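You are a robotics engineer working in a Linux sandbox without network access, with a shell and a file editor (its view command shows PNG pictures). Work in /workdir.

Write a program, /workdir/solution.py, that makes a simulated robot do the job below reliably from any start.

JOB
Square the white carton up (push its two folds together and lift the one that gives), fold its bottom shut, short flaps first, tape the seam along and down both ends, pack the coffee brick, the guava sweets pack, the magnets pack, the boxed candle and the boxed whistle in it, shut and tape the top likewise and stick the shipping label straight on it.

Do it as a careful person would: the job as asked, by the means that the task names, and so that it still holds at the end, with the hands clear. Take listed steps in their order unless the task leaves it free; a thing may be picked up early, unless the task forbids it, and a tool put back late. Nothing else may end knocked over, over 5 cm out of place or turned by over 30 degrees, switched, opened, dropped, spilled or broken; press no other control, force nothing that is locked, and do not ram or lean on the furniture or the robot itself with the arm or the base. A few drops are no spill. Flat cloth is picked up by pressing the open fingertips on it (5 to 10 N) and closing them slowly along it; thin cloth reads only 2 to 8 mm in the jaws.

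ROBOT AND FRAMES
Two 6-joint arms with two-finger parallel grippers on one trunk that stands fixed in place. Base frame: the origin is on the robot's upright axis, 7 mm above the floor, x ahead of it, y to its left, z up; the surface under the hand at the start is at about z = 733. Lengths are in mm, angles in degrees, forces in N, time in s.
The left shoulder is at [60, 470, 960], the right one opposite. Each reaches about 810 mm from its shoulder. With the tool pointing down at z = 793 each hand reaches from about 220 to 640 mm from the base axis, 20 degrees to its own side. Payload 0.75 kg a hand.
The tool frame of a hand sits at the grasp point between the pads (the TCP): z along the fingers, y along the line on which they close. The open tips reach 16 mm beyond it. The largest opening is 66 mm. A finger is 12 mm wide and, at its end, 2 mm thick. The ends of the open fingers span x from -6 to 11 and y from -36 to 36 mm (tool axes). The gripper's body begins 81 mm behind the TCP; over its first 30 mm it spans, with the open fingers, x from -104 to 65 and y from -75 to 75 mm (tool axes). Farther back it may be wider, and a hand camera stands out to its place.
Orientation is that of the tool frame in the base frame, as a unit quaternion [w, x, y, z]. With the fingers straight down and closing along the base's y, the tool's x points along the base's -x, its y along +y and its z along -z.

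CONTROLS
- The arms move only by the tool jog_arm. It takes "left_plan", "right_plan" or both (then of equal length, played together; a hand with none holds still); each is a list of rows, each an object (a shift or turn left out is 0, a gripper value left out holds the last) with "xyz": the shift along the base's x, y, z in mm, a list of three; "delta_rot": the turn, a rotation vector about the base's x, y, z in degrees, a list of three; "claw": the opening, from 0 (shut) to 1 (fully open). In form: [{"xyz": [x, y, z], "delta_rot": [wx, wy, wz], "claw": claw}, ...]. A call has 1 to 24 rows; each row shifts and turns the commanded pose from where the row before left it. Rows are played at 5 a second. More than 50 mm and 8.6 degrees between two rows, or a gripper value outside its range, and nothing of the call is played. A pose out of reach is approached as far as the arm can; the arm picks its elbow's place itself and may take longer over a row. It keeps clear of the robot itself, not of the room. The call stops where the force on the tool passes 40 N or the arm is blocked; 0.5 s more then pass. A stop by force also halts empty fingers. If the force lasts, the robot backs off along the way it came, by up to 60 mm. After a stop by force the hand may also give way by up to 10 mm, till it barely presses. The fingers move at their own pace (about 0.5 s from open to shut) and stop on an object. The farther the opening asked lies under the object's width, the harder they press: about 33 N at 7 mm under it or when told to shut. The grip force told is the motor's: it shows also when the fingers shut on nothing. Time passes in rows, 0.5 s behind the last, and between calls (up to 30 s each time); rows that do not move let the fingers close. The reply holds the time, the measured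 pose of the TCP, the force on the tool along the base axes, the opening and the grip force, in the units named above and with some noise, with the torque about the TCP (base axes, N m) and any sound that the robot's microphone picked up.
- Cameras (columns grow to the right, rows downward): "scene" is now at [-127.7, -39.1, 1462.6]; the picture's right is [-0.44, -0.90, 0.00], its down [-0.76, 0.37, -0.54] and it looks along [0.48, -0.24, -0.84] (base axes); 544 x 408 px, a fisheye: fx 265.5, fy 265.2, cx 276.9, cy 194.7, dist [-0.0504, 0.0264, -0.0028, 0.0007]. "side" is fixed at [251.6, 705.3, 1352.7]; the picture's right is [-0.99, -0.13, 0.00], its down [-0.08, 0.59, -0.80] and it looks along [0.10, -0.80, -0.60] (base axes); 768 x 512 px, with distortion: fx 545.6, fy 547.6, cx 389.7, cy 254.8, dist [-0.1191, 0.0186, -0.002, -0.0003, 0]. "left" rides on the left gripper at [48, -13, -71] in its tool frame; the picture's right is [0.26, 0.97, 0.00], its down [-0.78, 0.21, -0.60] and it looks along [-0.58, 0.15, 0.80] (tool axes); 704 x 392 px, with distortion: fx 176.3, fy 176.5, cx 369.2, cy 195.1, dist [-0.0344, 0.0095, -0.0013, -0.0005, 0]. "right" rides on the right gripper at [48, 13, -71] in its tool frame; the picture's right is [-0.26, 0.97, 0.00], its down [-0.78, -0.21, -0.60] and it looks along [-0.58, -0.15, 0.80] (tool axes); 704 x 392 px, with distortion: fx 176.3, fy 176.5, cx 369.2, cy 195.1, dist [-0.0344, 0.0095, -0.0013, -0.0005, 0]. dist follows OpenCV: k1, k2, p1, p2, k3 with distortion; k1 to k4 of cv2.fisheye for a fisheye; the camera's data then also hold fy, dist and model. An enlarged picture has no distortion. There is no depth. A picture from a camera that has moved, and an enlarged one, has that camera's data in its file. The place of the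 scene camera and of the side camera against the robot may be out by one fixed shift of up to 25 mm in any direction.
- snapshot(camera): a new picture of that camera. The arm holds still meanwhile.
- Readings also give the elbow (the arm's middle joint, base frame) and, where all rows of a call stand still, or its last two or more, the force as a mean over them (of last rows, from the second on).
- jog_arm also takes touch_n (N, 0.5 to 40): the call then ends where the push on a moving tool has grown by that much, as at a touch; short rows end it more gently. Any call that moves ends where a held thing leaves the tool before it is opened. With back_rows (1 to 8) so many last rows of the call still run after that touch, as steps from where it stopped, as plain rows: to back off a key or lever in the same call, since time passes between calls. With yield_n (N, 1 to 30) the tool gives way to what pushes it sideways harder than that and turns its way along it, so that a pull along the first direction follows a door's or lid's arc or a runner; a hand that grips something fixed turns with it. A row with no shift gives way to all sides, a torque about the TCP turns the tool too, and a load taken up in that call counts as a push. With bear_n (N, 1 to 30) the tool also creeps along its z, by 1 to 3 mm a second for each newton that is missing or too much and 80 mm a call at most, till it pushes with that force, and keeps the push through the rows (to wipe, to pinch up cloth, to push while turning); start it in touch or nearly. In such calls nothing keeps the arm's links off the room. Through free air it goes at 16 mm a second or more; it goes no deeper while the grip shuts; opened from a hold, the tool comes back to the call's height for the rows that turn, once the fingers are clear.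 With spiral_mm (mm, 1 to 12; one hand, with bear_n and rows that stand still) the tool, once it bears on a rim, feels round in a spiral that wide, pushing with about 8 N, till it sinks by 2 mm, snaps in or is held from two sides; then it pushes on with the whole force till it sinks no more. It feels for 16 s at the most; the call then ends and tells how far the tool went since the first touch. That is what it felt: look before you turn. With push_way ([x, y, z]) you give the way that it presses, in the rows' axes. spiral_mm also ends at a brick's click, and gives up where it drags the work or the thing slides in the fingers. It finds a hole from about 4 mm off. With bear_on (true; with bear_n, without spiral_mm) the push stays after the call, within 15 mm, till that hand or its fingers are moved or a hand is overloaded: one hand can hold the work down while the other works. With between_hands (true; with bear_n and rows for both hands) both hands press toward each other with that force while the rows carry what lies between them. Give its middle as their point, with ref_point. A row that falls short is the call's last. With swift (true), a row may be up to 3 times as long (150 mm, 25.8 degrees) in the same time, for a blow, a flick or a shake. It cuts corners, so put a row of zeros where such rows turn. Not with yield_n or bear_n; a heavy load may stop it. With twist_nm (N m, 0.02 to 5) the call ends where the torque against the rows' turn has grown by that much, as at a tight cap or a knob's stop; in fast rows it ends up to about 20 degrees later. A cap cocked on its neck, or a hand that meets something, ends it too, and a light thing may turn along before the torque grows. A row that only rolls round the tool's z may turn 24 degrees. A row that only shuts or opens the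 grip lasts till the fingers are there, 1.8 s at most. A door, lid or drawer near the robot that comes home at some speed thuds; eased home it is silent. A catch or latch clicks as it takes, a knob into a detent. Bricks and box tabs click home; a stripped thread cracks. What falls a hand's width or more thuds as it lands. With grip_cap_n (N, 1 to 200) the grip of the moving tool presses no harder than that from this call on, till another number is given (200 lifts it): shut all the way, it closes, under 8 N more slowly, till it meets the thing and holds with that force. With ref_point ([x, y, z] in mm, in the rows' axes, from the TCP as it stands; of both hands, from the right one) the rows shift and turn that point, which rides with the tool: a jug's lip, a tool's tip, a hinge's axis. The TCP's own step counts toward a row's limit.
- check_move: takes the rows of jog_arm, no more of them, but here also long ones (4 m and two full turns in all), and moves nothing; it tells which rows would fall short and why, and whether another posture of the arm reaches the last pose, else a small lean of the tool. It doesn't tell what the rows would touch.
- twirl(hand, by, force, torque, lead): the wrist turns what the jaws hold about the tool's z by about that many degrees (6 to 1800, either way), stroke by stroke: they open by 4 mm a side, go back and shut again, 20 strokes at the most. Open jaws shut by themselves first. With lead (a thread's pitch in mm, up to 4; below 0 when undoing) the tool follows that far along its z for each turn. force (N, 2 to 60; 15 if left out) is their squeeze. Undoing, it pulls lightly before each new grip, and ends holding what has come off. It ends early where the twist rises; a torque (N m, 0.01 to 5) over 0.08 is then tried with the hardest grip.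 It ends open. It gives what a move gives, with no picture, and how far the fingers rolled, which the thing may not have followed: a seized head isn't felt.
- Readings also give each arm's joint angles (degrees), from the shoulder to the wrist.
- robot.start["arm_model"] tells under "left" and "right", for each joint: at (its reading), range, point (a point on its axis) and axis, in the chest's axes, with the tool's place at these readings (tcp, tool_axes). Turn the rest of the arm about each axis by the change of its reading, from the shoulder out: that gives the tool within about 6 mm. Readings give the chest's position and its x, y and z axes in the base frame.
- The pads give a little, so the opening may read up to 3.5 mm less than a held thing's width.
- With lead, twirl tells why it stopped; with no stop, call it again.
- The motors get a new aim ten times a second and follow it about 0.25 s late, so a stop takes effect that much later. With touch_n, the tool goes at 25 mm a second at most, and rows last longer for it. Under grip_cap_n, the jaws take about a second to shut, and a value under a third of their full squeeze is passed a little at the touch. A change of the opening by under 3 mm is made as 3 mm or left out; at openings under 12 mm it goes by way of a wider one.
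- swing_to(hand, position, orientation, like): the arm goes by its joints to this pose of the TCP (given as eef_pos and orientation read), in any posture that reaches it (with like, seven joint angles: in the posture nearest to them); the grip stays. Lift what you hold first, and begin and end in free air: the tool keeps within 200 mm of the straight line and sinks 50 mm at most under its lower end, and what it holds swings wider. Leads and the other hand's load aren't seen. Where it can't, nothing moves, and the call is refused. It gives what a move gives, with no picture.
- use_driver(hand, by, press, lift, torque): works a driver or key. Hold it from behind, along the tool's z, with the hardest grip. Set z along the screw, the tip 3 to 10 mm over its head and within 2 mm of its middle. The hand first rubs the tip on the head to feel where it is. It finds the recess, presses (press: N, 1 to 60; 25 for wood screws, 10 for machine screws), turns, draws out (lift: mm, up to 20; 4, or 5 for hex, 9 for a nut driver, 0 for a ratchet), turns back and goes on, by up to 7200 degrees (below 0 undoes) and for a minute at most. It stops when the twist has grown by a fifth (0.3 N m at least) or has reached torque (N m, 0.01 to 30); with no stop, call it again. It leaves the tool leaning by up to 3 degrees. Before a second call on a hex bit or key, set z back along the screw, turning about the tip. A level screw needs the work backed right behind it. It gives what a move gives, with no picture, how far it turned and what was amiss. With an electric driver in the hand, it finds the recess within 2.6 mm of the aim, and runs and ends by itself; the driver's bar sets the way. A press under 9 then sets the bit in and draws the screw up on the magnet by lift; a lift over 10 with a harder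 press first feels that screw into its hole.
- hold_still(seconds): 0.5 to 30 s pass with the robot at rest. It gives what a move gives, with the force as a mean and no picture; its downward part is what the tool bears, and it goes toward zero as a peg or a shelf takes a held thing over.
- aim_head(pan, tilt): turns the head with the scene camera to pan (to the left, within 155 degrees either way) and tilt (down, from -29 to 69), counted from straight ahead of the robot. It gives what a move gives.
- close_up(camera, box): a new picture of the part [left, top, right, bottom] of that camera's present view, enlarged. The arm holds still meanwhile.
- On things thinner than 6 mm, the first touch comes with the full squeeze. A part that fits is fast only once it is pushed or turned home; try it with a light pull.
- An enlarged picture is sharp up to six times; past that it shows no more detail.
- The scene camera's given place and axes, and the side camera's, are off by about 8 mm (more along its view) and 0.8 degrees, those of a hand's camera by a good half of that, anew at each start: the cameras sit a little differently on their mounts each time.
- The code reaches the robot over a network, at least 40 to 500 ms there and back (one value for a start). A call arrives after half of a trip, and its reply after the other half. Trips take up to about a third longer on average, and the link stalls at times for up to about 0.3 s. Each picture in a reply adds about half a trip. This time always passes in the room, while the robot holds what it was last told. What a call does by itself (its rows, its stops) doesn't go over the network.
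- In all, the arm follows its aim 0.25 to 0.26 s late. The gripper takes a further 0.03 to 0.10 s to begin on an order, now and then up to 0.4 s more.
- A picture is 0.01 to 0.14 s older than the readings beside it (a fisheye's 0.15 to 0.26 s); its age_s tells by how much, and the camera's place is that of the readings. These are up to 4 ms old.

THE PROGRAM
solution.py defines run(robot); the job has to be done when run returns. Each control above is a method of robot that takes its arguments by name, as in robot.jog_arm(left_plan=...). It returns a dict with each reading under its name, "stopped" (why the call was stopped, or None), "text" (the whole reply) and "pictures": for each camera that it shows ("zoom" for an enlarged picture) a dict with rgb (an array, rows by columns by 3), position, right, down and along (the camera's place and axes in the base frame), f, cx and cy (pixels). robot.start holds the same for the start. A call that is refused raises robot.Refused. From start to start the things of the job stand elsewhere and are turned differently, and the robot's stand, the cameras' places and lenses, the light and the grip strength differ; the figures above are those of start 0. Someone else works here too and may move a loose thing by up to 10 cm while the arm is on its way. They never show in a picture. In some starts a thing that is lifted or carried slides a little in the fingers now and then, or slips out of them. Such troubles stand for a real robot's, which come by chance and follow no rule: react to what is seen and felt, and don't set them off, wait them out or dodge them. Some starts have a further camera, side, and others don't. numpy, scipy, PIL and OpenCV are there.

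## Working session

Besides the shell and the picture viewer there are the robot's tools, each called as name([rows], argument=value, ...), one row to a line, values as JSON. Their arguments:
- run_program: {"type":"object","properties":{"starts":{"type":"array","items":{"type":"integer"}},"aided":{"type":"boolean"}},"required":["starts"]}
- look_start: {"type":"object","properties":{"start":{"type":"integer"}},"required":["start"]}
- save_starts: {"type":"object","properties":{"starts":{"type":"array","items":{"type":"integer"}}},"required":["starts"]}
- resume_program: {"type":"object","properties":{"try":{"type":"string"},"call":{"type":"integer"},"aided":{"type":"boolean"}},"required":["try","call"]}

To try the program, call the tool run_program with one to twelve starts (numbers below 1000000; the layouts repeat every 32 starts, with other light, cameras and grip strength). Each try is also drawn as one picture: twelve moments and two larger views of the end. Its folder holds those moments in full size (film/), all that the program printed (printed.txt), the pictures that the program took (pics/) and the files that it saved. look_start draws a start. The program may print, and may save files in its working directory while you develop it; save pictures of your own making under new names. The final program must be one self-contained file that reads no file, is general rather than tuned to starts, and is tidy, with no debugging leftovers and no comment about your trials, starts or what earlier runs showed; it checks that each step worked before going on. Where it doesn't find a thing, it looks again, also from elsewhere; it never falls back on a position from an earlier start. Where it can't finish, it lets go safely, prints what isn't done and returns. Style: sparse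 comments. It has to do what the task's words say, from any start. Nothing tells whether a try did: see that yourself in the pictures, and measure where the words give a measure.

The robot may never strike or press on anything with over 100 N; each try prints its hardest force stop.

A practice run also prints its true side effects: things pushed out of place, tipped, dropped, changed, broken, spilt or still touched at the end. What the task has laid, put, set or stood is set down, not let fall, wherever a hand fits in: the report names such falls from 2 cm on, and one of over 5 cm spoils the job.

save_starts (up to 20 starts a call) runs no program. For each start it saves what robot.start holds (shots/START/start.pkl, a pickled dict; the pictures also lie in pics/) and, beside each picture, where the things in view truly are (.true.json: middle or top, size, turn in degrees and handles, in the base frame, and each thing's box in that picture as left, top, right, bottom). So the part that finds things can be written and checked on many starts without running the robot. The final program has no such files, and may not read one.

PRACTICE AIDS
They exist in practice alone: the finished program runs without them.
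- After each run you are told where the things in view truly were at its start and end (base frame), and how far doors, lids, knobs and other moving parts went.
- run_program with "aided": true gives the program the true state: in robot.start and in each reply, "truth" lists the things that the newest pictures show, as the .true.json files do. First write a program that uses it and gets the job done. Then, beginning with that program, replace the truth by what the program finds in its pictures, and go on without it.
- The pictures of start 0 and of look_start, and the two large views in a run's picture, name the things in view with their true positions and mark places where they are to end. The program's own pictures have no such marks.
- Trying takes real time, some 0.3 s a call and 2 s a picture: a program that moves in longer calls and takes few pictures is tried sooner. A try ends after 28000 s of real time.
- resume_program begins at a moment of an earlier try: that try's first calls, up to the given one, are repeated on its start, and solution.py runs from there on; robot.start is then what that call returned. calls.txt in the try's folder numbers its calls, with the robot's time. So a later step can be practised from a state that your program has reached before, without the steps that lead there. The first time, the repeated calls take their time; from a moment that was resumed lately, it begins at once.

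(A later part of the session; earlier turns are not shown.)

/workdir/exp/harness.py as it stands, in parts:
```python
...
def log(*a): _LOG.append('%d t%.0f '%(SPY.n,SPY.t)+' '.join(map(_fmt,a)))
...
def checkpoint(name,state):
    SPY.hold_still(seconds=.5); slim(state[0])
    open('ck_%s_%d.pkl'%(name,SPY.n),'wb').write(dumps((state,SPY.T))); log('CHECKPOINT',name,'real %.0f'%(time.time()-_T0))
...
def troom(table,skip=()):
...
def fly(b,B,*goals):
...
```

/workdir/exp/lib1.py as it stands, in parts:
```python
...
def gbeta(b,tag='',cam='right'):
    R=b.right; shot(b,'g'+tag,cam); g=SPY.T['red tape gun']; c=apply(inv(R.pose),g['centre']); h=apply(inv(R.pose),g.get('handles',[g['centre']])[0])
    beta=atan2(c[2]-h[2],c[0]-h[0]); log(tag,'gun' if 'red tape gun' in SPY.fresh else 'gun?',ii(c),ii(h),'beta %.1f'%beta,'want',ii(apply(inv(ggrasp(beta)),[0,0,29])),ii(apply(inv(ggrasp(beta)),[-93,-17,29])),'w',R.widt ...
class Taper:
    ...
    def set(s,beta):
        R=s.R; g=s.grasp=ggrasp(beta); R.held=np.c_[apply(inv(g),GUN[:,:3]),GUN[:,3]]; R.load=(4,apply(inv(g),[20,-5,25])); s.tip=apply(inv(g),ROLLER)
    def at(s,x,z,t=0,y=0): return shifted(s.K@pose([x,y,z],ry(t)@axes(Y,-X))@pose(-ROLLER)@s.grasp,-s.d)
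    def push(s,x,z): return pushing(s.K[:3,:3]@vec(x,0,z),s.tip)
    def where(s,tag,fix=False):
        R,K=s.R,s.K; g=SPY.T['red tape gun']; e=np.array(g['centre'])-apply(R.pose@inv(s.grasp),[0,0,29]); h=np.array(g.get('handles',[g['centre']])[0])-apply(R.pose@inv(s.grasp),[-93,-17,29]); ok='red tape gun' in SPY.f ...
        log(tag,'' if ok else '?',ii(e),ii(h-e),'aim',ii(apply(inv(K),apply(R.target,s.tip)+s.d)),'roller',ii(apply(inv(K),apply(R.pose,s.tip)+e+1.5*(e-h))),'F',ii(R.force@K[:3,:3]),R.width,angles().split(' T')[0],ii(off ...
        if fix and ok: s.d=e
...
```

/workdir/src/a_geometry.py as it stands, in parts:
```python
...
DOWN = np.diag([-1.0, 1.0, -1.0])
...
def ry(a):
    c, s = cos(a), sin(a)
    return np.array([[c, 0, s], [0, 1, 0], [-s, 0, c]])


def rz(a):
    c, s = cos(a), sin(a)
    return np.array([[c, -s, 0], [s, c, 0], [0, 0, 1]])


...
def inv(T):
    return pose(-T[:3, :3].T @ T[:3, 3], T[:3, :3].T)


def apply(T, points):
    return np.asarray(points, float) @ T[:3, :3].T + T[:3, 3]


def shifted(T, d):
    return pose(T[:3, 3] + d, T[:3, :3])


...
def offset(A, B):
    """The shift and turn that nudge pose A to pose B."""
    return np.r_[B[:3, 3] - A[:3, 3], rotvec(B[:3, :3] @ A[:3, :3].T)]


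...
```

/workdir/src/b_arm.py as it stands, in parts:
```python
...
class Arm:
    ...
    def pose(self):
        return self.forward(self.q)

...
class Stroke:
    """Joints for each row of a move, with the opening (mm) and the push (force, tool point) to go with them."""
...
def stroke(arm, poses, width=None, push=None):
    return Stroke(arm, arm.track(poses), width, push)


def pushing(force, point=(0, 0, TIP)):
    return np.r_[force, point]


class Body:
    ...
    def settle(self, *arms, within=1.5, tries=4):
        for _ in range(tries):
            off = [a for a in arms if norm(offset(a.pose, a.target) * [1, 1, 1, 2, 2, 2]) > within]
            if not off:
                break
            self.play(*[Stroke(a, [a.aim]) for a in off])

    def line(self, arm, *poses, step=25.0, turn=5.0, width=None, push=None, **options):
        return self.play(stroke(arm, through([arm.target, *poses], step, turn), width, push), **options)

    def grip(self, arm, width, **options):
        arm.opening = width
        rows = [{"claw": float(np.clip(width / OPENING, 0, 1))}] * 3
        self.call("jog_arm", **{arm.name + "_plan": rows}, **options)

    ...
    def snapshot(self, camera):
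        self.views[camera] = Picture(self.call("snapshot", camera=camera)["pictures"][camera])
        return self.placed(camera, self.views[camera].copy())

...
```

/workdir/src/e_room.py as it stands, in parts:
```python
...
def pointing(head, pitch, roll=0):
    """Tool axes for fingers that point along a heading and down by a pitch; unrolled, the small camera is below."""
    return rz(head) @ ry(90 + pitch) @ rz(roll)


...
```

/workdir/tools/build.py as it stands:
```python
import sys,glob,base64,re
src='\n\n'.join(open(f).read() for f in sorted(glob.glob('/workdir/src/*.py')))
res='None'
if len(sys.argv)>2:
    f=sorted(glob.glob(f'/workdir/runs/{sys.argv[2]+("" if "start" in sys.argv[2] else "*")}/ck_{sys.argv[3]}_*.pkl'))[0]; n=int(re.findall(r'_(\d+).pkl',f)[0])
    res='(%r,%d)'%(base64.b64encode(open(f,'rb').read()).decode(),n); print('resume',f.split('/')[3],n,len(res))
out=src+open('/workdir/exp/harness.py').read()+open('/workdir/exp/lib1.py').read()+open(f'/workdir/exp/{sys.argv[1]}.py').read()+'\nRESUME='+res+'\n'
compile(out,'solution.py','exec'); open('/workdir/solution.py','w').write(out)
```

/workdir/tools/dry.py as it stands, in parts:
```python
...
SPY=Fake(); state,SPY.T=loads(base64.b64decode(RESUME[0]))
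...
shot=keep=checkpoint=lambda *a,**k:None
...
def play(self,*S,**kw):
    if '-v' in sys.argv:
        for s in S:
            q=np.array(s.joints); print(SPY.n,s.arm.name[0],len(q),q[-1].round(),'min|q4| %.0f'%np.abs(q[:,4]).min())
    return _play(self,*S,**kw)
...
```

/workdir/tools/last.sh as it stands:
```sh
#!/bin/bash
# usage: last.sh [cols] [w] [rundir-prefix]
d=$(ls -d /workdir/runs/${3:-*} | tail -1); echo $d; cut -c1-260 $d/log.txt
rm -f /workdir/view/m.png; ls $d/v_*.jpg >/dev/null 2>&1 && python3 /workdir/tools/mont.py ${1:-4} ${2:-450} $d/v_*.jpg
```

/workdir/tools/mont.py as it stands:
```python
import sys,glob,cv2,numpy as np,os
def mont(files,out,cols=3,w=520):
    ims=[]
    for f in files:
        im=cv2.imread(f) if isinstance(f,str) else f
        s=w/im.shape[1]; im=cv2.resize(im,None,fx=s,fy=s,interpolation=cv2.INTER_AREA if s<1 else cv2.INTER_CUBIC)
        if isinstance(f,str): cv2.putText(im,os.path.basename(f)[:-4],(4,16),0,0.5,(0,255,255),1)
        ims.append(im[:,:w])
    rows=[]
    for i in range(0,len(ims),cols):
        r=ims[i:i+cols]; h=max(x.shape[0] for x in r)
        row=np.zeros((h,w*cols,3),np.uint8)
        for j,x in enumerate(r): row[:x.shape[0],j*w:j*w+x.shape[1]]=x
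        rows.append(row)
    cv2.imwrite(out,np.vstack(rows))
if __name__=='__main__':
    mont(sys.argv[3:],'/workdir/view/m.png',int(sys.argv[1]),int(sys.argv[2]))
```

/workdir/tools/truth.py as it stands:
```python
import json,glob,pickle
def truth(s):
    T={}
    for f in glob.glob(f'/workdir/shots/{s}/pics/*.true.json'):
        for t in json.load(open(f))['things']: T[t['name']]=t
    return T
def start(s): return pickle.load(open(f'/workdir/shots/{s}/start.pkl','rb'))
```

View /workdir/view/m.png

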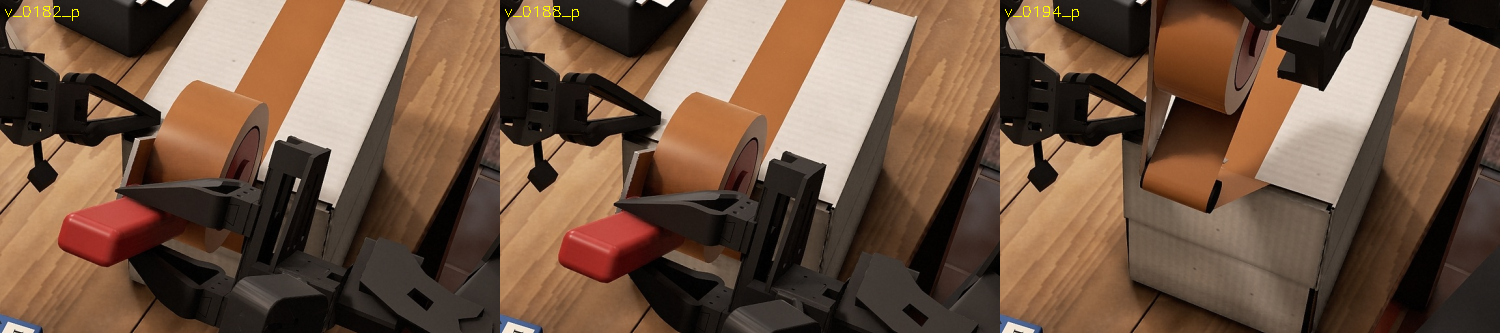

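```bash
cd /workdir && cat > exp/e33.py <<'E'
def gpose(b,a=None):
    a=a or b.right; b.snapshot(a.name); g=SPY.T['red tape gun']; c=np.array(g['centre']); h=np.array(g['handles'][0])
    y=a.pose[:3,1]; M=Rotation.align_vectors([c-h,y if a is b.right else -y],[[93,17,0],[0,-20,0]])[0].as_matrix()
    return pose(c,M)@pose([0,0,-29])
def main(robot,st):
    b,table,beta,P=st; L,R=b.arms
    b.snapshot('scene'); T=Taper(b,beta,(9,-14,-13)); K=T.K; at=T.at; end=apply(K,[110,0,-20]); t2=54
    hold=L.target; qh=L.aim
    b.line(R,at(126,60,10),step=8); b.line(L,shifted(hold,40*Z)); qh=L.aim
    B=troom(table,['red tape gun'])
    H=pose([380,-40,1170],pointing(80,0,0))
    fly(b,B,(L,[pose([400,120,1240],pointing(-100,0,0))],50)); b.line(R,H); b.settle(R)
    G=gpose(b) if SPY.fresh else H@inv(T.grasp); log('G in tool',offset(R.pose@inv(T.grasp),G))
    lg=pose(apply(G,[-125,-17,29]),pointing(-100,0,0))
    b.line(L,lg@pose([0,0,-50]),lg,step=15); b.settle(L); b.grip(L,0); log('L',L.width); shot(b,'h','side',H[:3,3],350)
    b.grip(R,45); R.load=None; deep=pose(apply(G,[-52,-17,13-22]),H[:3,:3])
    b.line(R,deep,step=6); b.settle(R); b.grip(R,0); log('R',R.width); shot(b,'h','side',H[:3,3],350)
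    T.set(beta); b.grip(L,50); b.line(L,lg@pose([0,0,-120])); b.play(Stroke(R,[R.aim])); b.settle(R); gbeta(b,'deep'); shot(b,'h','side',H[:3,3],350)
    checkpoint('deep',(b,table,hold,qh))
E
python3 tools/build.py e33 071_start22 edge && python3 tools/dry.py -v
```

```text
resume 071_start22 164 28340
0 r 10 [ 78.  16.  81.  89. -58. -94.] min|q4| 58
1 l 2 [ 33.  45.  63.  72.  82. -66.] min|q4| 81
2 l 16 [ 22.   9.  83.  90.  78. -91.] min|q4| 78
3 r 13 [ 39.   4. 102. -72. -43.  66.] min|q4| 12
4 l 13 [ 43.  25.  57.  85.  58. -81.] min|q4| 58
7 r 6 [ 42.   8.  96. -73. -40.  68.] min|q4| 40
10 l 5 [ 29.  13.  75.  89.  71. -88.] min|q4| 60
11 r 1 [ 42.   8.  96. -73. -40.  68.] min|q4| 40
dry ok
 12
 calls
```

resume_program(try="071_start22", call=164, aided=true)

```text
start 22: the program ran to its end; ended at 424 s after 31 calls; force stops 0; side effects: order gun is still touched; picture: runs/075_start22/film.png
truly, at the start (base frame, mm): white carton middle [428.0, -30.0, 738.0], turned -93.0 degrees; coffee brick middle [273.0, 204.0, 754.0], turned -102.0 degrees; white carton inside top [383.0, -27.0, 824.0], turned -93.0 degrees; guava sweets pack middle [392.0, 288.0, 751.0], turned 140.0 degrees; magnets pack middle [436.0, 171.0, 748.0], turned 114.0 degrees; boxed candle middle [539.0, 291.0, 755.0], turned -97.0 degrees; boxed whistle middle [613.0, 75.0, 753.0], turned -148.0 degrees; shipping label middle [666.0, -241.0, 811.0], turned -82.0 degrees; white carton back wall middle [420.0, -199.0, 747.0], turned to 178.0 degrees (shut 90.0, open 0.0); white carton back bottom flap middle [326.0, -195.0, 747.0], turned to 0.0 degrees (shut 90.0, open 0.0); white carton back top flap middle [514.0, -204.0, 747.0], turned to 0.0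 degrees (shut 90.0, open 0.0); white carton front bottom flap middle [334.0, -25.0, 738.0], turned to 0.0 degrees (shut 90.0, open 0.0); white carton left wall middle [430.0, 6.0, 744.0], turned to 2.0 degrees (shut 90.0, open 0.0); white carton left bottom flap middle [340.0, 10.0, 744.0], turned to 0.0 degrees (shut 90.0, open 0.0); white carton front top flap middle [522.0, -34.0, 738.0], turned to 0.0 degrees (shut 90.0, open 0.0); white carton left top flap middle [519.0, 1.0, 744.0], turned to 0.0 degrees (shut 90.0, open 0.0)
truly, at the end (base frame, mm): white carton middle [302.0, -137.0, 872.0], turned -70.0 degrees; coffee brick middle [273.0, 204.0, 754.0], turned -102.0 degrees; white carton inside top [384.0, -108.0, 917.0], turned -70.0 degrees; guava sweets pack middle [392.0, 288.0, 751.0], turned 140.0 degrees; magnets pack middle [436.0, 171.0, 748.0], turned 114.0 degrees; boxed candle middle [539.0, 291.0, 755.0], turned -97.0 degrees; boxed whistle middle [623.0, 80.0, 753.0], turned -139.0 degrees; shipping label middle [666.0, -241.0, 811.0], turned -82.0 degrees; red tape gun middle [402.0, -34.0, 1094.0], turned -102.0 degrees; white carton left bottom flap middle [356.0, -37.0, 919.0], turned to 90.0 degrees (shut 90.0, open 0.0); white carton back bottom flap middle [427.0, -99.0, 923.0], turned to 90.3 degrees (shut 90.0, open 0.0); white carton front bottom flap middle [343.0, -123.0, 923.0], turned to 90.2 degrees (shut 90.0, open 0.0); white carton left wall middle [343.0, 4.0, 872.0], turned to 87.7 degrees (shut 90.0, open 0.0); white carton right bottom flap middle [413.0, -184.0, 919.0], turned to 90.0 degrees (shut 90.0, open 0.0); white carton back wall middle [468.0, -84.0, 872.0], turned to 92.3 degrees (shut 90.0, open 0.0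); white carton right wall middle [427.0, -225.0, 872.0], turned to 87.7 degrees (shut 90.0, open 0.0)
truly, parts that move: white carton back wall turns from 90 (shut) to 0 (open) degrees: 178 at the start, 92.3 to 178 on the way, 92.3 at the end; white carton back bottom flap turns from 90 (shut) to 0 (open) degrees: 0 at the start, 0 to 90.3 on the way, 90.3 at the end; white carton back top flap turns from 90 (shut) to 0 (open) degrees: 0 at the start, 0 to 2.1 on the way, 1.9 at the end; white carton front bottom flap turns from 90 (shut) to 0 (open) degrees: 0 at the start, 0 to 90.3 on the way, 90.2 at the end; white carton left wall turns from 90 (shut) to 0 (open) degrees: 2 at the start, 2 to 87.7 on the way, 87.7 at the end; white carton left bottom flap turns from 90 (shut) to 0 (open) degrees: 0 at the start, 0 to 90 on the way, 90 at the end; white carton front top flap turns from 90 (shut) to 0 (open) degrees: 0 at the start, -1.1 to 0 on the way, -1 at the end; white carton left top flap turns from 90 (shut) to 0 (open) degrees: 0 at the start, 0 to 0.1 on the way, 0.1 at the end
```

```bash
cd /workdir && tools/last.sh 2 700
```

```text
/workdir/runs/075_start22
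169 t390 TEXT ["right hand out of reach, approached as far as the arm can: row 8 (row 8: the arm can't take that pose from this posture; short by 5.0 mm and 2.0 degrees)"]
170 t390 G in tool [  5.4  -5.7 -15.9   0.2  -0.4   0. ]
176 t400 L 31.50
184 t411 R 17.20
193 t422 deep gun (78 -21 -38) (-15 -3 -29) beta -5.8 want (46 -17 -12) (-47 0 -2) w 17.20 e (0 -1 3 0 0 0) F (5 4 -6)
195 t424 CHECKPOINT deep real 54
195 t424 END real 54
```

View /workdir/view/m.png

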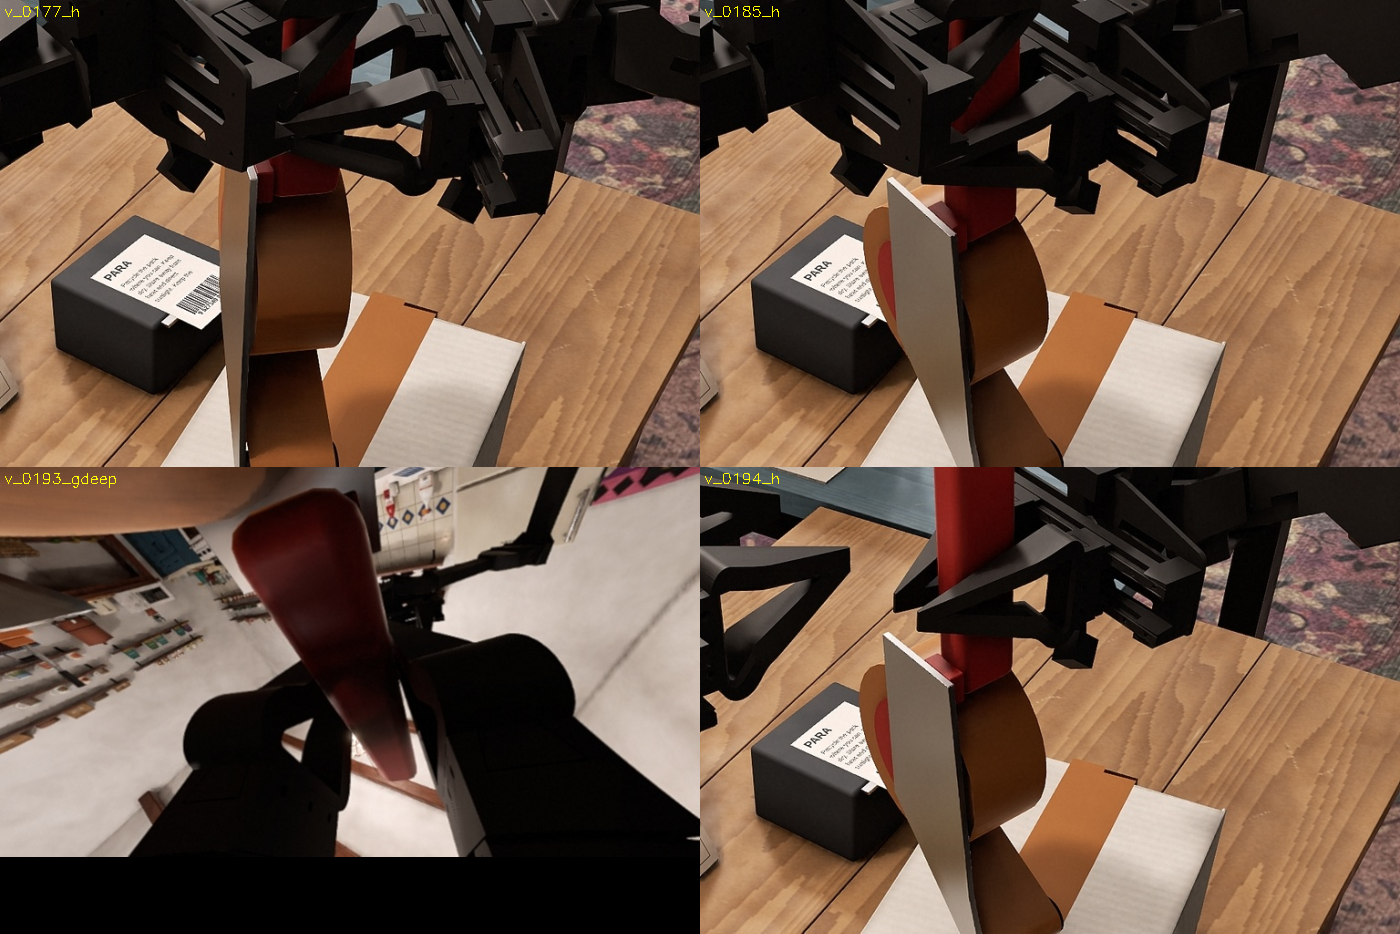

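```bash
cd /workdir && cat > exp/e34.py <<'E'
def main(robot,st):
    b,table,hold,qh=st; L,R=b.arms
    globals()['ggrasp']=lambda beta: inv(pose([73,-17,-38],(ry(-beta)@DOWN@rz(180)).T)@pose([0,0,-29]))
    b.snapshot('scene'); T=Taper(b,-5,(5,-8,-13)); K=T.K; at=T.at; end=apply(K,[110,0,-20]); t2=54
    B=troom(table,['red tape gun'])
    fly(b,B,(L,qh,0)); b.line(L,hold,step=6,learn=False); b.play(stroke(L,[hold]*2,push=pushing(-10*Z)))
    fly(b,B,(R,[at(100,50,10),at(100,12,10),at(140,10,t2),at(137,-45,t2)],None)); b.snapshot('right'); T.where('over',1)
    b.line(R,at(100,12,10),step=5,learn=False); b.line(R,at(126,12,30),step=5,push=T.push(0,-6)); T.where('top')
    b.line(R,at(142,16,t2),at(142,-4,t2),step=5,learn=False); b.snapshot('right'); T.where('round',1)
    for z in (-6,-20,-35,-50): b.line(R,at(128,z,t2),step=3,push=T.push(-5,0)); T.where('wall')
    shot(b,'p','side',end,250)
    for t in (40,30,20):
        b.line(R,at(128,-50,t),turn=2,push=T.push(-5,0)); T.where('cut%d'%t)
        if 'snap' in SPY.last['text']: break
    b.line(R,at(160,-50,30),at(165,60,10),step=6,learn=False); T.where('off'); shot(b,'p','side',end,250)
E
python3 tools/build.py e34 075_start22 deep && python3 tools/dry.py -v
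```

```text
resume 075_start22 195 28308
0 l 19 [ 33.  45.  63.  72.  82. -66.] min|q4| 75
1 l 7 [ 33.  48.  65.  72.  80. -71.] min|q4| 80
2 l 2 [ 33.  48.  65.  72.  80. -71.] min|q4| 80
3 r 11 [ 46.  -1.  98. -86. -16.  80.] min|q4| 16
5 r 11 [  72.   14.   86. -103.   53.   95.] min|q4| 15
6 r 8 [  72.   15.   91. -108.   55.  103.] min|q4| 54
7 r 21 [  79.   31.   67. -101.   58.   73.] min|q4| 55
  File "solution.py", line 1063, in main
    b.line(R,at(142,16,t2),at(142,-4,t2),step=5,learn=False); b.snapshot('right'); T.where('round',1)
  File "solution.py", line 350, in line
    return self.play(stroke(arm, through([arm.target, *poses], step, turn), width, push), **options)
  File "solution.py", line 273, in stroke
    return Stroke(arm, arm.track(poses), width, push)
  File "solution.py", line 261, in __init__
    raise Failed(f"the {arm.name} arm does not reach")
Failed: the right arm does not reach

['6 t0 over ? (47 0 -42) (-5 -19 4) aim (100 0 50) roller (117 -59 15) F (2 -6 -6) 0 W88? B[90? 90? 90? 90?] (0 0 0 0)', '8 t0 top ? (74 -74 -4) (5 -46 21) aim (126 0 12) roller (107 -59 -10) F (2 -6 -6) 0 W88? B[90? 90? 90? 90?] (0 0 0 0)']
```

```bash
cd /workdir && for t in 50 48 46 44; do sed -i "s/t2=[0-9]*$/t2=$t/" exp/e34.py; python3 tools/build.py e34 075_start22 deep >/dev/null && python3 tools/dry.py | head -1 | grep -q "dry ok" && echo ok $t && break; done
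```

```text
ok 50
```

resume_program(try="075_start22", call=195, aided=true)

```text
start 22: the program ran to its end; ended at 475 s after 21 calls; force stops 0; side effects: order gun is still touched; order carton back bottom is still touched; picture: runs/076_start22/film.png
truly, at the start (base frame, mm): white carton middle [428.0, -30.0, 738.0], turned -93.0 degrees; coffee brick middle [273.0, 204.0, 754.0], turned -102.0 degrees; white carton inside top [383.0, -27.0, 824.0], turned -93.0 degrees; guava sweets pack middle [392.0, 288.0, 751.0], turned 140.0 degrees; magnets pack middle [436.0, 171.0, 748.0], turned 114.0 degrees; boxed candle middle [539.0, 291.0, 755.0], turned -97.0 degrees; boxed whistle middle [613.0, 75.0, 753.0], turned -148.0 degrees; shipping label middle [666.0, -241.0, 811.0], turned -82.0 degrees; white carton back wall middle [420.0, -199.0, 747.0], turned to 178.0 degrees (shut 90.0, open 0.0); white carton back bottom flap middle [326.0, -195.0, 747.0], turned to 0.0 degrees (shut 90.0, open 0.0); white carton back top flap middle [514.0, -204.0, 747.0], turned to 0.0 degrees (shut 90.0, open 0.0); white carton front bottom flap middle [334.0, -25.0, 738.0], turned to 0.0 degrees (shut 90.0, open 0.0); white carton left wall middle [430.0, 6.0, 744.0], turned to 2.0 degrees (shut 90.0, open 0.0); white carton left bottom flap middle [340.0, 10.0, 744.0], turned to 0.0 degrees (shut 90.0, open 0.0); white carton front top flap middle [522.0, -34.0, 738.0], turned to 0.0 degrees (shut 90.0, open 0.0); white carton left top flap middle [519.0, 1.0, 744.0], turned to 0.0 degrees (shut 90.0, open 0.0)
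truly, at the end (base frame, mm): white carton middle [302.0, -139.0, 872.0], turned -70.0 degrees; coffee brick middle [273.0, 204.0, 754.0], turned -102.0 degrees; white carton inside top [383.0, -109.0, 917.0], turned -70.0 degrees; guava sweets pack middle [392.0, 288.0, 751.0], turned 140.0 degrees; magnets pack middle [436.0, 171.0, 748.0], turned 114.0 degrees; boxed candle middle [539.0, 291.0, 755.0], turned -97.0 degrees; boxed whistle middle [623.0, 80.0, 753.0], turned -139.0 degrees; shipping label middle [666.0, -241.0, 811.0], turned -82.0 degrees; white carton left bottom flap middle [356.0, -38.0, 919.0], turned to 89.9 degrees (shut 90.0, open 0.0); white carton left wall middle [343.0, 3.0, 872.0], turned to 87.7 degrees (shut 90.0, open 0.0); red tape gun middle [332.0, 23.0, 1125.0], turned -79.0 degrees; white carton back bottom flap middle [427.0, -100.0, 923.0], turned to 90.1 degrees (shut 90.0, open 0.0); white carton back wall middle [467.0, -85.0, 872.0], turned to 92.3 degrees (shut 90.0, open 0.0); white carton front bottom flap middle [343.0, -124.0, 923.0], turned to 90.1 degrees (shut 90.0, open 0.0); white carton left top flap middle [343.0, 3.0, 782.0], turned to 0.1 degrees (shut 90.0, open 0.0); white carton back top flap middle [466.0, -85.0, 778.0], turned to 1.1 degrees (shut 90.0, open 0.0)
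truly, parts that move: white carton back wall turns from 90 (shut) to 0 (open) degrees: 178 at the start, 92.3 to 178 on the way, 92.3 at the end; white carton back bottom flap turns from 90 (shut) to 0 (open) degrees: 0 at the start, 0 to 90.3 on the way, 90.1 at the end; white carton back top flap turns from 90 (shut) to 0 (open) degrees: 0 at the start, 0 to 2.1 on the way, 1.1 at the end; white carton front bottom flap turns from 90 (shut) to 0 (open) degrees: 0 at the start, 0 to 90.3 on the way, 90.1 at the end; white carton left wall turns from 90 (shut) to 0 (open) degrees: 2 at the start, 2 to 87.7 on the way, 87.7 at the end; white carton left bottom flap turns from 90 (shut) to 0 (open) degrees: 0 at the start, 0 to 90 on the way, 89.9 at the end; white carton front top flap turns from 90 (shut) to 0 (open) degrees: 0 at the start, -1.1 to 0 on the way, -1 at the end; white carton left top flap turns from 90 (shut) to 0 (open) degrees: 0 at the start, 0 to 0.1 on the way, 0.1 at the end
```

```bash
cd /workdir && tools/last.sh 2 600
```

```text
/workdir/runs/076_start22
200 t437 TEXT ['heard: snap']
203 t442 over  (9 -5 -5) (0 1 1) aim (100 0 50) roller (102 -4 57) F (1 -1 -2) 17.20 W88 B[90 90? 90 90] (0 -1 0 0)
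205 t450 TEXT ['heard: rip, rip']
205 t450 top  (10 -6 -4) (2 2 0) aim (126 0 12) roller (119 4 12) F (-8 4 0) 17.20 W88 B[90 90? 90 90] (0 -1 0 0)
207 t456 round  (12 -6 -3) (2 1 1) aim (142 0 -4) roller (141 2 0) F (1 -1 -1) 17.20 W88 B[90 90? 90 90] (0 -1 0 0)
208 t458 TEXT ['heard: rip']
208 t458 wall  (8 -4 -8) (6 -1 6) aim (128 0 -6) roller (132 12 -26) F (16 -6 -4) 18.40 W88 B[90 90? 90 90] (0 -1 0 0)
209 t460 wall  (8 -4 -9) (5 -2 7) aim (128 0 -20) roller (132 9 -36) F (6 -1 -3) 18.40 W88 B[90 90? 90 90] (0 -1 0 0)
210 t463 wall  (7 -4 -9) (6 -2 6) aim (128 0 -35) roller (132 11 -47) F (6 -1 -1) 18.40 W88 B[90 90? 90 90] (0 -1 0 0)
211 t465 wall  (7 -4 -9) (6 -2 6) aim (128 0 -50) roller (132 11 -63) F (6 -1 -1) 18.40 W88 B[90 90? 90 90] (0 -1 0 0)
213 t467 TEXT ['heard: snap']
213 t467 cut40  (7 -2 -9) (5 -3 6) aim (128 0 -50) roller (136 9 -67) F (15 -5 -5) 18.40 W88 B[90 90? 90 90] (0 -1 0 0)
215 t475 off  (7 -3 -6) (4 0 2) aim (165 0 60) roller (171 11 49) F (1 1 -7) 17.20 W88 B[90 90? 90 90] (0 -1 0 0)
216 t475 END real 72
```

View /workdir/view/m.png

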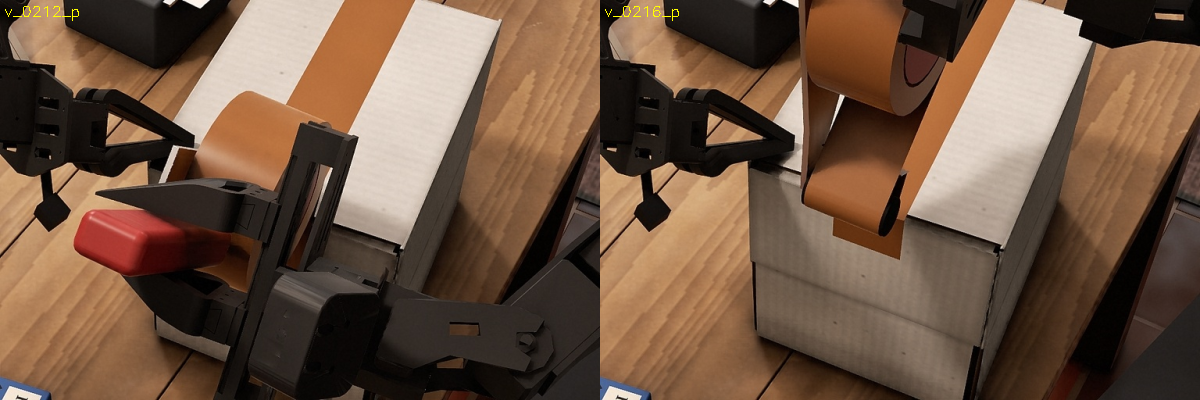

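```bash
cd /workdir && for r in 064 065 069 070 071; do echo == $r; cut -c1-150 runs/${r}_start22/log.txt | grep -v CHECK | sed 's/W88.*//' | head -32; done
```

```text
== 064
160 t352 back  (-7 -8 -18) (4 -4 1) aim (-135 0 12) roller (-128 8 6) F (3 -7 0) 21.60 
162 t355 up  (-7 -8 -17) (4 -3 1) aim (-140 0 45) roller (-134 8 39) F (-2 6 -10) 21.60 
164 t358 along  (-6 -7 -17) (4 -3 1) aim (-105 0 35) roller (-98 8 30) F (-4 6 -9) 21.60 
166 t362 TEXT ['heard: rip']
166 t362 pressed  (-8 -6 -18) (6 -7 2) aim (-105 0 12) roller (-99 7 4) F (0 -6 16) 21.90 
169 t365 TEXT ['heard: rip']
169 t365 drag  (-8 -6 -18) (7 -6 2) aim (-85 0 12) roller (-80 10 4) F (-5 5 5) 21.90 
170 t367 TEXT ['heard: rip']
170 t367 drag  (-8 -5 -18) (6 -6 2) aim (-65 0 12) roller (-60 10 4) F (-5 5 4) 21.90 
171 t369 TEXT ['heard: rip']
171 t369 drag  (-8 -6 -17) (8 -6 2) aim (-45 0 12) roller (-39 14 4) F (-5 4 5) 21.90 
173 t372 up  (-5 -6 -18) (2 -6 2) aim (-45 0 40) roller (-37 -2 35) F (-4 7 -10) 21.90 
174 t372 END real 36
== 065
146 t333 near  (-6 -2 -11) (-2 0 0) aim (-148 0 -85) roller (-142 -1 -82) F (-2 0 -1) 21.60 
147 t334 touch  (-7 -2 -11) (-1 0 1) aim (-136 0 -80) roller (-135 0 -82) F (-2 -1 -8) 21.60 
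148 t336 f0  (-6 -1 -11) (-2 -1 1) aim (-136 0 -65) roller (-135 -3 -69) F (0 0 -9) 21.60 
149 t338 f2  (-6 -2 -11) (-2 0 1) aim (-136 0 -50) roller (-136 -1 -54) F (-2 0 -8) 21.60 
150 t340 f4  (-6 -3 -12) (-2 1 2) aim (-136 0 -35) roller (-137 0 -40) F (-3 -1 -8) 21.60 
151 t343 TEXT ['heard: rip']
151 t343 f6  (-6 -3 -12) (-2 3 3) aim (-136 0 -20) roller (-136 2 -26) F (-4 0 -9) 22.10 
152 t345 f8  (-5 -6 -14) (-4 6 4) aim (-136 0 -5) roller (-138 4 -14) F (-5 -1 -10) 22.80 
153 t348 over  (-5 -3 -13) (-3 3 3) aim (-120 0 16) roller (-128 -7 11) F (-4 -6 -2) 21.90 
156 t354 f0  (-5 -2 -14) (-1 -1 1) aim (-103 0 12) roller (-101 -5 11) F (0 0 -6) 21.60 
157 t358 f2  (-4 -4 -15) (0 0 1) aim (-88 0 12) roller (-89 -2 11) F (-1 5 -5) 21.60 
158 t363 TEXT ['heard: rip, rip']
158 t363 f4  (-3 -6 -15) (1 -2 0) aim (-73 0 12) roller (-72 -2 9) F (-4 5 -1) 21.60 
159 t367 f6  (-2 -8 -15) (2 -2 1) aim (-58 0 12) roller (-62 -3 9) F (-4 4 2) 21.60 
164 t371 END real 68
== 069
145 t333 near  (-3 -2 -13) (-1 -1 0) aim (-148 0 -55) roller (-142 -4 -53) F (-1 -5 -7) 21.60 
147 t336 pressed  (-2 -5 -13) (-3 2 1) aim (-136 0 -55) roller (-135 -2 -54) F (-5 -4 -4) 21.90 
148 t340 edge  (-1 -6 -14) (-4 4 1) aim (-136 0 2) roller (-134 -4 4) F (-4 0 -6) 22.10 
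149 t344 over  (-1 -5 -15) (-3 1 1) aim (-118 0 16) roller (-124 -6 15) F (-2 0 -8) 21.60 
150 t349 TEXT ['heard: rip, rip']
151 t351 TEXT ['heard: rip']
151 t351 top  (6 -21 -9) (-8 19 -10) aim (-50 0 12) roller (-124 -3 20) F (-8 4 -1) 25.10 
153 t354 TEXT ['heard: rip']
153 t354 L up  (5 -8 -21) (-5 -1 1) aim (-50 0 12) roller (-59 -9 -12) F (-4 3 -4) 21.60 
153 t354 easiest left (100, 130, 20, -40) 6.63 (33 45 64 72 81 -67)
153 t354 TIGHT left 2.15 box [  4.  240.   86.5] sphere 1 [ 32.8  45.3  63.6  71.8  81.3 -67.1]
157 t365 L on  (5 -8 -21) (-5 -1 1) aim (-50 0 12) roller (-59 -9 -12) F (-2 3 -5) 21.60 
159 t374 top  (17 -23 -16) (-10 5 -7) aim (126 0 12) roller (74 -27 16) F (-13 3 0) 23.00 W92 B[89 89 52 67] (-94 181 29 2)
162 t382 round  (16 -27 -7) (-4 2 -8) aim (137 0 -4) roller (86 -20 45) F (1 -2 6) 22.80 W92 B[89 89 52 78] (-100 211 40 -2)
163 t384 wall  (14 -29 -3) (-1 3 -11) aim (136 0 -20) roller (64 -20 41) F (-2 0 8) 23.20 W92 B[90 89 52 82] (-99 207 38 -2)
164 t385 wall  (15 -27 -20) (-3 -2 4) aim (136 0 -35) roller (81 -23 -39) F (1 -1 -1) 22.10 W89 B[88 89 52 68] (-99 253 0 -8)
165 t387 wall  (14 -27 -19) (-1 -2 3) aim (136 0 -55) roller (84 -20 -51) F (2 -2 1) 21.90 W89 B[89 89 53 80] (-99 253 0 -8)
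168 t392 cut  (12 -21 -24) (-3 -1 1) aim (138 0 -55) roller (89 -18 -71) F (10 -5 -5) 21.60 W89 B[88 88 52 53] (-99 256 0 -8)
170 t395 off  (12 -16 -27) (-3 -2 1) aim (165 0 -45) roller (146 -14 -65) F (4 -1 -7) 21.60 W90 B[88? 88 52 53] (-95 284 7 -4)
172 t400 off  (8 -10 -29) (-2 -2 1) aim (175 0 40) roller (165 -13 17) F (0 1 -8) 21.60 W90 B[88? 87 51 51] (-95 280 0 -5)
173 t400 END real 118
== 070
149 t338 near  (-4 -2 -14) (-1 -1 1) aim (-148 0 -55) roller (-142 -3 -55) F (-1 2 -5) 21.60 
151 t341 pressed  (-1 -9 -14) (-4 9 2) aim (-121 0 -55) roller (-136 -3 -55) F (-6 0 -4) 23.00 
152 t343 wall  (0 -9 -15) (-5 10 2) aim (-121 0 -35) roller (-138 -3 -44) F (-3 0 -10) 23.00 
153 t346 TEXT ['heard: rip']
153 t346 wall  (-1 -9 -14) (-5 10 1) aim (-121 0 -15) roller (-137 -2 -24) F (-3 0 -10) 23.00 
155 t354 over  (3 -11 -16) (-3 0 0) aim (-108 0 20) roller (-123 -8 12) F (-3 4 -5) 21.60 
156 t355 TEXT ['heard: rip']
157 t357 TEXT ['heard: rip']
157 t357 down  (3 -13 -15) (-3 2 -1) aim (-108 0 12) roller (-136 -3 -6) F (-2 0 -1) 21.90 
158 t360 TEXT ['heard: rip']
158 t360 top  (8 -25 -8) (-9 21 -13) aim (-40 0 12) roller (-124 -5 22) F (-9 5 -2) 26.00 
161 t364 TEXT ['heard: snap']
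161 t364 L up  (5 -7 -24) (-6 -5 2) aim (-40 0 12) roller (-45 -12 -21) F (-4 4 -4) 21.90 
161 t364 easiest left (100, 130, 35, 0) 0.21 (36 42 60 56 79 -97)
164 t372 L on  (5 -7 -24) (-6 -5 2) aim (-40 0 12) roller (-45 -12 -21) F (-5 4 -5) 21.90 
165 t378 TEXT ['heard: rip']
166 t381 TEXT ['heard: rip']
166 t381 top  (19 -25 -10) (-14 10 -14) aim (126 0 12) roller (72 -26 24) F (-8 3 -1) 24.60 
169 t388 TEXT ['heard: rip']
169 t388 round  (17 -22 -13) (-5 -1 -1) aim (137 0 -4) roller (104 -23 13) F (5 -2 3) 21.60 
170 t390 TEXT ['heard: rip']
170 t390 wall  (15 -25 -7) (-4 1 -5) aim (122 0 -20) roller (60 -24 14) F (11 -5 2) 22.10 
171 t392 wall  (15 -27 -3) (-4 3 -11) aim (122 0 -35) roller (55 -22 16) F (4 -2 6) 23.00 
172 t394 wall  (17 -28 3) (-7 4 -20) aim (122 0 -55) roller (43 -28 10) F (-2 -1 4) 24.60 
175 t399 TEXT ['heard: rip']
175 t399 cut  (17 -29 -4) (-9 10 -19) aim (126 0 -55) roller (35 -28 -3) F (7 -3 1) 25.10 
177 t402 off  (17 -31 -3) (-10 18 -23) aim (165 0 -45) roller (71 -25 6) F (-17 4 -1) 27.10 
179 t407 TEXT ['heard: rip']
179 t407 off  (7 -11 -22) (0 1 1) aim (175 0 40) roller (161 -7 21) F (2 0 -7) 21.60 
180 t407 END real 117
== 071
145 t333 near  (-3 -2 -13) (-2 -1 1) aim (-148 0 -55) roller (-143 -5 -56) F (-1 -6 -7) 21.60 
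147 t336 pressed  (-1 -10 -15) (-5 10 2) aim (-121 0 -55) roller (-137 -1 -58) F (-5 -4 -7) 23.00 
148 t338 TEXT ['heard: rip']
148 t338 wall  (0 -10 -15) (-6 11 2) aim (-121 0 -35) roller (-137 -2 -39) F (-4 -1 -10) 23.20 
149 t341 TEXT ['heard: rip']
149 t341 wall  (1 -10 -14) (-7 11 2) aim (-121 0 -15) roller (-138 -3 -19) F (-3 0 -9) 23.20 
151 t350 over  (4 -11 -17) (-3 1 0) aim (-85 0 24) roller (-96 -8 17) F (-4 4 -6) 21.60 
153 t353 TEXT ['heard: rip']
153 t353 down  (5 -10 -16) (-4 -1 0) aim (-85 0 12) roller (-95 -13 13) F (1 -6 11) 21.60 
154 t355 TEXT ['heard: rip']
154 t355 top  (2 -11 -15) (0 2 -1) aim (-40 0 12) roller (-60 -3 14) F (-4 2 7) 21.60 
157 t359 L up  (2 -11 -16) (0 1 0) aim (-40 0 12) roller (-58 -4 12) F (-5 2 7) 21.60 
157 t359 easiest left (100, 130, 20, -40) 9.11 (33 45 64 72 81 -67)
160 t368 L on  (3 -11 -16) (0 1 1) aim (-40 0 12) roller (-58 -4 10) F (-4 1 5) 21.60 
161 t373 TEXT ['heard: rip, rip, rip, rip']
162 t376 TEXT ['heard: rip']
162 t376 top  (8 -14 -13) (0 1 0) aim (126 0 12) roller (106 -6 11) F (-8 5 0) 21.60 
165 t384 round  (11 -17 -9) (1 1 0) aim (137 0 -4) roller (115 -8 11) F (5 -3 2) 21.60 
166 t386 TEXT ['heard: rip']
166 t386 wall  (10 -19 -7) (1 2 -1) aim (122 0 -20) roller (72 -12 10) F (10 -5 1) 21.60 
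167 t388 wall  (9 -19 -3) (2 3 -5) aim (122 0 -35) roller (69 -11 12) F (5 -1 5) 22.30 
168 t390 TEXT ['heard: rip']
168 t390 wall  (9 -19 4) (1 6 -15) aim (122 0 -55) roller (64 -11 15) F (3 -1 5) 23.70 
171 t395 TEXT ['heard: rip']
171 t395 cut  (8 -21 4) (0 13 -19) aim (126 0 -55) roller (49 -9 21) F (7 -3 6) 25.30 
173 t398 TEXT ['heard: rip']
173 t398 off  (10 -22 4) (-3 20 -21) aim (165 0 -45) roller (96 -7 28) F (-6 2 6) 26.50 
175 t403 TEXT ['heard: rip']
175 t403 off  (7 -6 -15) (-1 -4 1) aim (175 0 40) roller (175 -9 31) F (1 0 -8) 22.10 
176 t403 END real 116
```

```bash
cd /workdir; grep -h -i "refus" runs/0[5-7]*/log.txt runs/0[5-7]*/printed.txt | cut -c1-400 | sort | uniq | head; cat tools/load.py tools/layouts.py | head -90; python3 - <<'E'
import pickle
t=pickle.load(open('/workdir/runs/076_start22/trace.pkl','rb'))
for x in t[-2][2]['truth']:
    if 'gun' in x['name'] or 'label' in x['name'] or 'inside' in x['name']: print(x)
E
```

```text
Refused: it found no way there; nothing moved
import glob,pickle,sys,json,time
sys.path.insert(0,'/workdir/tools')
from truth import *
from mont import mont
for _f in sorted(glob.glob('/workdir/src/*.py')): exec(compile(open(_f).read(),_f,'exec'))
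np.set_printoptions(precision=2,suppress=True,linewidth=200)
exec(open('/workdir/exp/harness.py').read()); SPY=None
np.set_printoptions(precision=2,suppress=True,linewidth=200)
def kept(pat): return [loads(open(f,'rb').read()) for f in sorted(glob.glob('/workdir/runs/'+pat))]
def ortho(p,F,xr,yr,z,res=4,grid=10):
    xs=np.arange(xr[0],xr[1],1/res); ys=np.arange(yr[1],yr[0],-1/res)
    P=np.stack([*np.meshgrid(xs,ys),np.full((len(ys),len(xs)),z)],-1)
    im=p.sample(apply(F,P))[...,::-1].copy(); ov=im.copy()
    for x in range(xr[0],xr[1],grid):
        cv2.line(ov,(int((x-xr[0])*res),0),(int((x-xr[0])*res),9999),(255,255,0),1)
        if x%(2*grid)==0:
            for i in(im,ov): cv2.putText(i,str(x),(int((x-xr[0])*res),12),0,.4,(255,255,255))
    for y in range(yr[0],yr[1],grid):
        cv2.line(ov,(0,int((yr[1]-y)*res)),(9999,int((yr[1]-y)*res)),(255,255,0),1)
        if y%(2*grid)==0:
            for i in(im,ov): cv2.putText(i,str(y),(0,int((yr[1]-y)*res)),0,.4,(255,255,255))
    return cv2.addWeighted(im,.7,ov,.3,0)
def arms():
    st=start(0); A=Arm('left',st),Arm('right',st)
    for a in A: a.aim=PARKED
    return A
def draw(sph,boxes,at=(380,0,900),k=.75,size=(520,440),views=((0,90),(0,0),(90,0)),text=''):
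    out=[]
    for az,el in views:
        R=rz(az)@ry(el); right,up,dep=-R[:,1],R[:,2],R[:,0]
        im=np.full((size[1],size[0],3),255,np.uint8)
        px=lambda P:np.int32(np.c_[(P-at)@right*k+size[0]/2,-(P-at)@up*k+size[1]/2])
        for (c,r),col in zip(sph,((200,120,60),(60,60,200))):
            g=gaps(c,r,boxes).min(0)
            for p,rr,gg in zip(px(c),r,g): cv2.circle(im,tuple(map(int,p)),max(1,int(rr*k)),col if gg>-1 else (255,0,255),1 if gg>-1 else 2)
        for T,s in boxes:
            P=px(apply(T,box_corners(s)))
            for i in range(8):
                for b_ in(1,2,4):
                    if not i&b_: cv2.line(im,tuple(map(int,P[i])),tuple(map(int,P[i|b_])),(0,0,0))
        cv2.putText(im,text,(3,14),0,.5,(0,100,0)); im[-1]=0; im[:,-1]=0; out.append(im)
    return np.hstack(out)
def replay(run,ck):
    global SPY
    class S: T={}; fresh=set(); n=0; t=0
    SPY=S(); st,SPY.T=loads(open(glob.glob(f'/workdir/runs/{ck}')[0],'rb').read()); b=st[0]
    for n,k,r,kw in pickle.load(open(glob.glob(f'/workdir/runs/{run}*/trace.pkl')[0],'rb')):
        Spy.note(SPY,r); SPY.n=n; SPY.t=r.get('time_s',0)
        if 'left_eef_pos' in r:
            for a in b.arms: a.read(r)
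            yield n,k,b,kw
exec(open('/workdir/tools/load.py').read())
def rect(c,yaw,x0,x1,y0,y1): return apply(pose([c[0],c[1],0],rz(yaw)),[[x0,y0,0],[x1,y0,0],[x1,y1,0],[x0,y1,0]])
k=.19
def px(P): return np.int32(np.c_[(560-P[:,1])*k,(860-P[:,0])*k])
ims=[]
for s in range(32):
    T=truth(s); im=np.full((int(760*k),int(1260*k),3),255,np.uint8)
    for x in range(200,900,200): cv2.polylines(im,[px(vec([x,-900],[x,900]))],0,(220,220,220))
    for y in range(-600,600,200): cv2.polylines(im,[px(vec([0,y],[900,y]))],0,(220,220,220) if y else (150,150,150))
    for n,t in T.items():
        if n=='white carton': cv2.polylines(im,[px(rect(t['centre'],t['yaw']+90,-136,136,-294,124))],1,(0,0,0))
        elif n=='shipping label': cv2.fillPoly(im,[px(rect(t['centre'],t['yaw']+90,-32,88,-60,60))],(60,60,60)); cv2.polylines(im,[px(rect(t['centre'],t['yaw']+90,-57,57,-38,38))],1,(255,0,0))
        elif n=='red tape gun':
            for r in((-152,-20,-28,-6),(-18,90,-46,62),(90,153,-64,-27)): cv2.fillPoly(im,[px(rect(t['centre'],t['yaw'],*r))],(0,0,255))
        elif 'carton' not in n: a,b=t['size'][:2]; cv2.fillPoly(im,[px(rect(t['centre'],t['yaw'],-a/2,a/2,-b/2,b/2))],(0,160,0))
    cv2.putText(im,str(s),(2,12),0,.45,(0,0,0)); im[-1]=0; im[:,-1]=0; ims.append(im)
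cv2.imwrite('/workdir/view/m.png',np.vstack([np.hstack(ims[i:i+8]) for i in range(0,32,8)]))
{'name': 'white carton inside', 'top': [383.0, -109.0, 917.0], 'size': [228.0, 158.0], 'yaw': -70.0}
{'name': 'shipping label', 'centre': [666.0, -241.0, 811.0], 'size': [76.0, 114.0, 0.0], 'yaw': -82.0, 'tilt': 0, 'foot_top_z': [810.0, 812.0]}
{'name': 'red tape gun', 'centre': [332.0, 23.0, 1125.0], 'size': [307.0, 125.0, 58.0], 'yaw': -80.0, 'tilt': 89, 'foot_top_z': [963.0, 1287.0], 'handles': [[325.0, 55.0, 1215.0]]}
```

```bash
cd /workdir && python3 tools/layouts.py && ls runs | tr '\n' ' ' | cut -c1-1500; ls runs/*/kp_*scenes* | wc -l; ls runs/*/kp_*scenes* | cut -d/ -f2 | tr '\n' ' '
```

```text
003_start0 004_start0 005_start1 006_start1 006_start25 006_start3 007_start1 007_start3 008_start25 009_start4 010_start4 011_start1 011_start12 012_start4 013_start4 014_start1 015_start1 016_start1 017_start1 018_start1 019_start1 020_start1 021_start1 022_start1 023_start1 024_start1 025_start1 026_start1 027_start1 028_start1 029_start1 030_start1 031_start1 032_start1 033_start1 034_start1 035_start1 036_start1 037_start1 038_start1 039_start1 040_start16 040_start22 040_start4 041_start22 042_start22 043_start22 044_start22 045_start22 046_start22 047_start1 047_start22 047_start4 048_start22 049_start22 050_start22 051_start22 052_start22 053_start22 054_start1 055_start22 056_start22 057_start22 058_start22 059_start22 060_start22 061_start22 062_start22 063_start22 064_start22 065_start22 066_start22 067_start22 068_start22 069_start22 070_start22 071_start22 072_start22 073_start22 074_start22 075_start22 076_start22 
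10
008_start25 009_start4 011_start1 011_start12 040_start16 040_start22 040_start4 047_start1 047_start22 047_start4 
```

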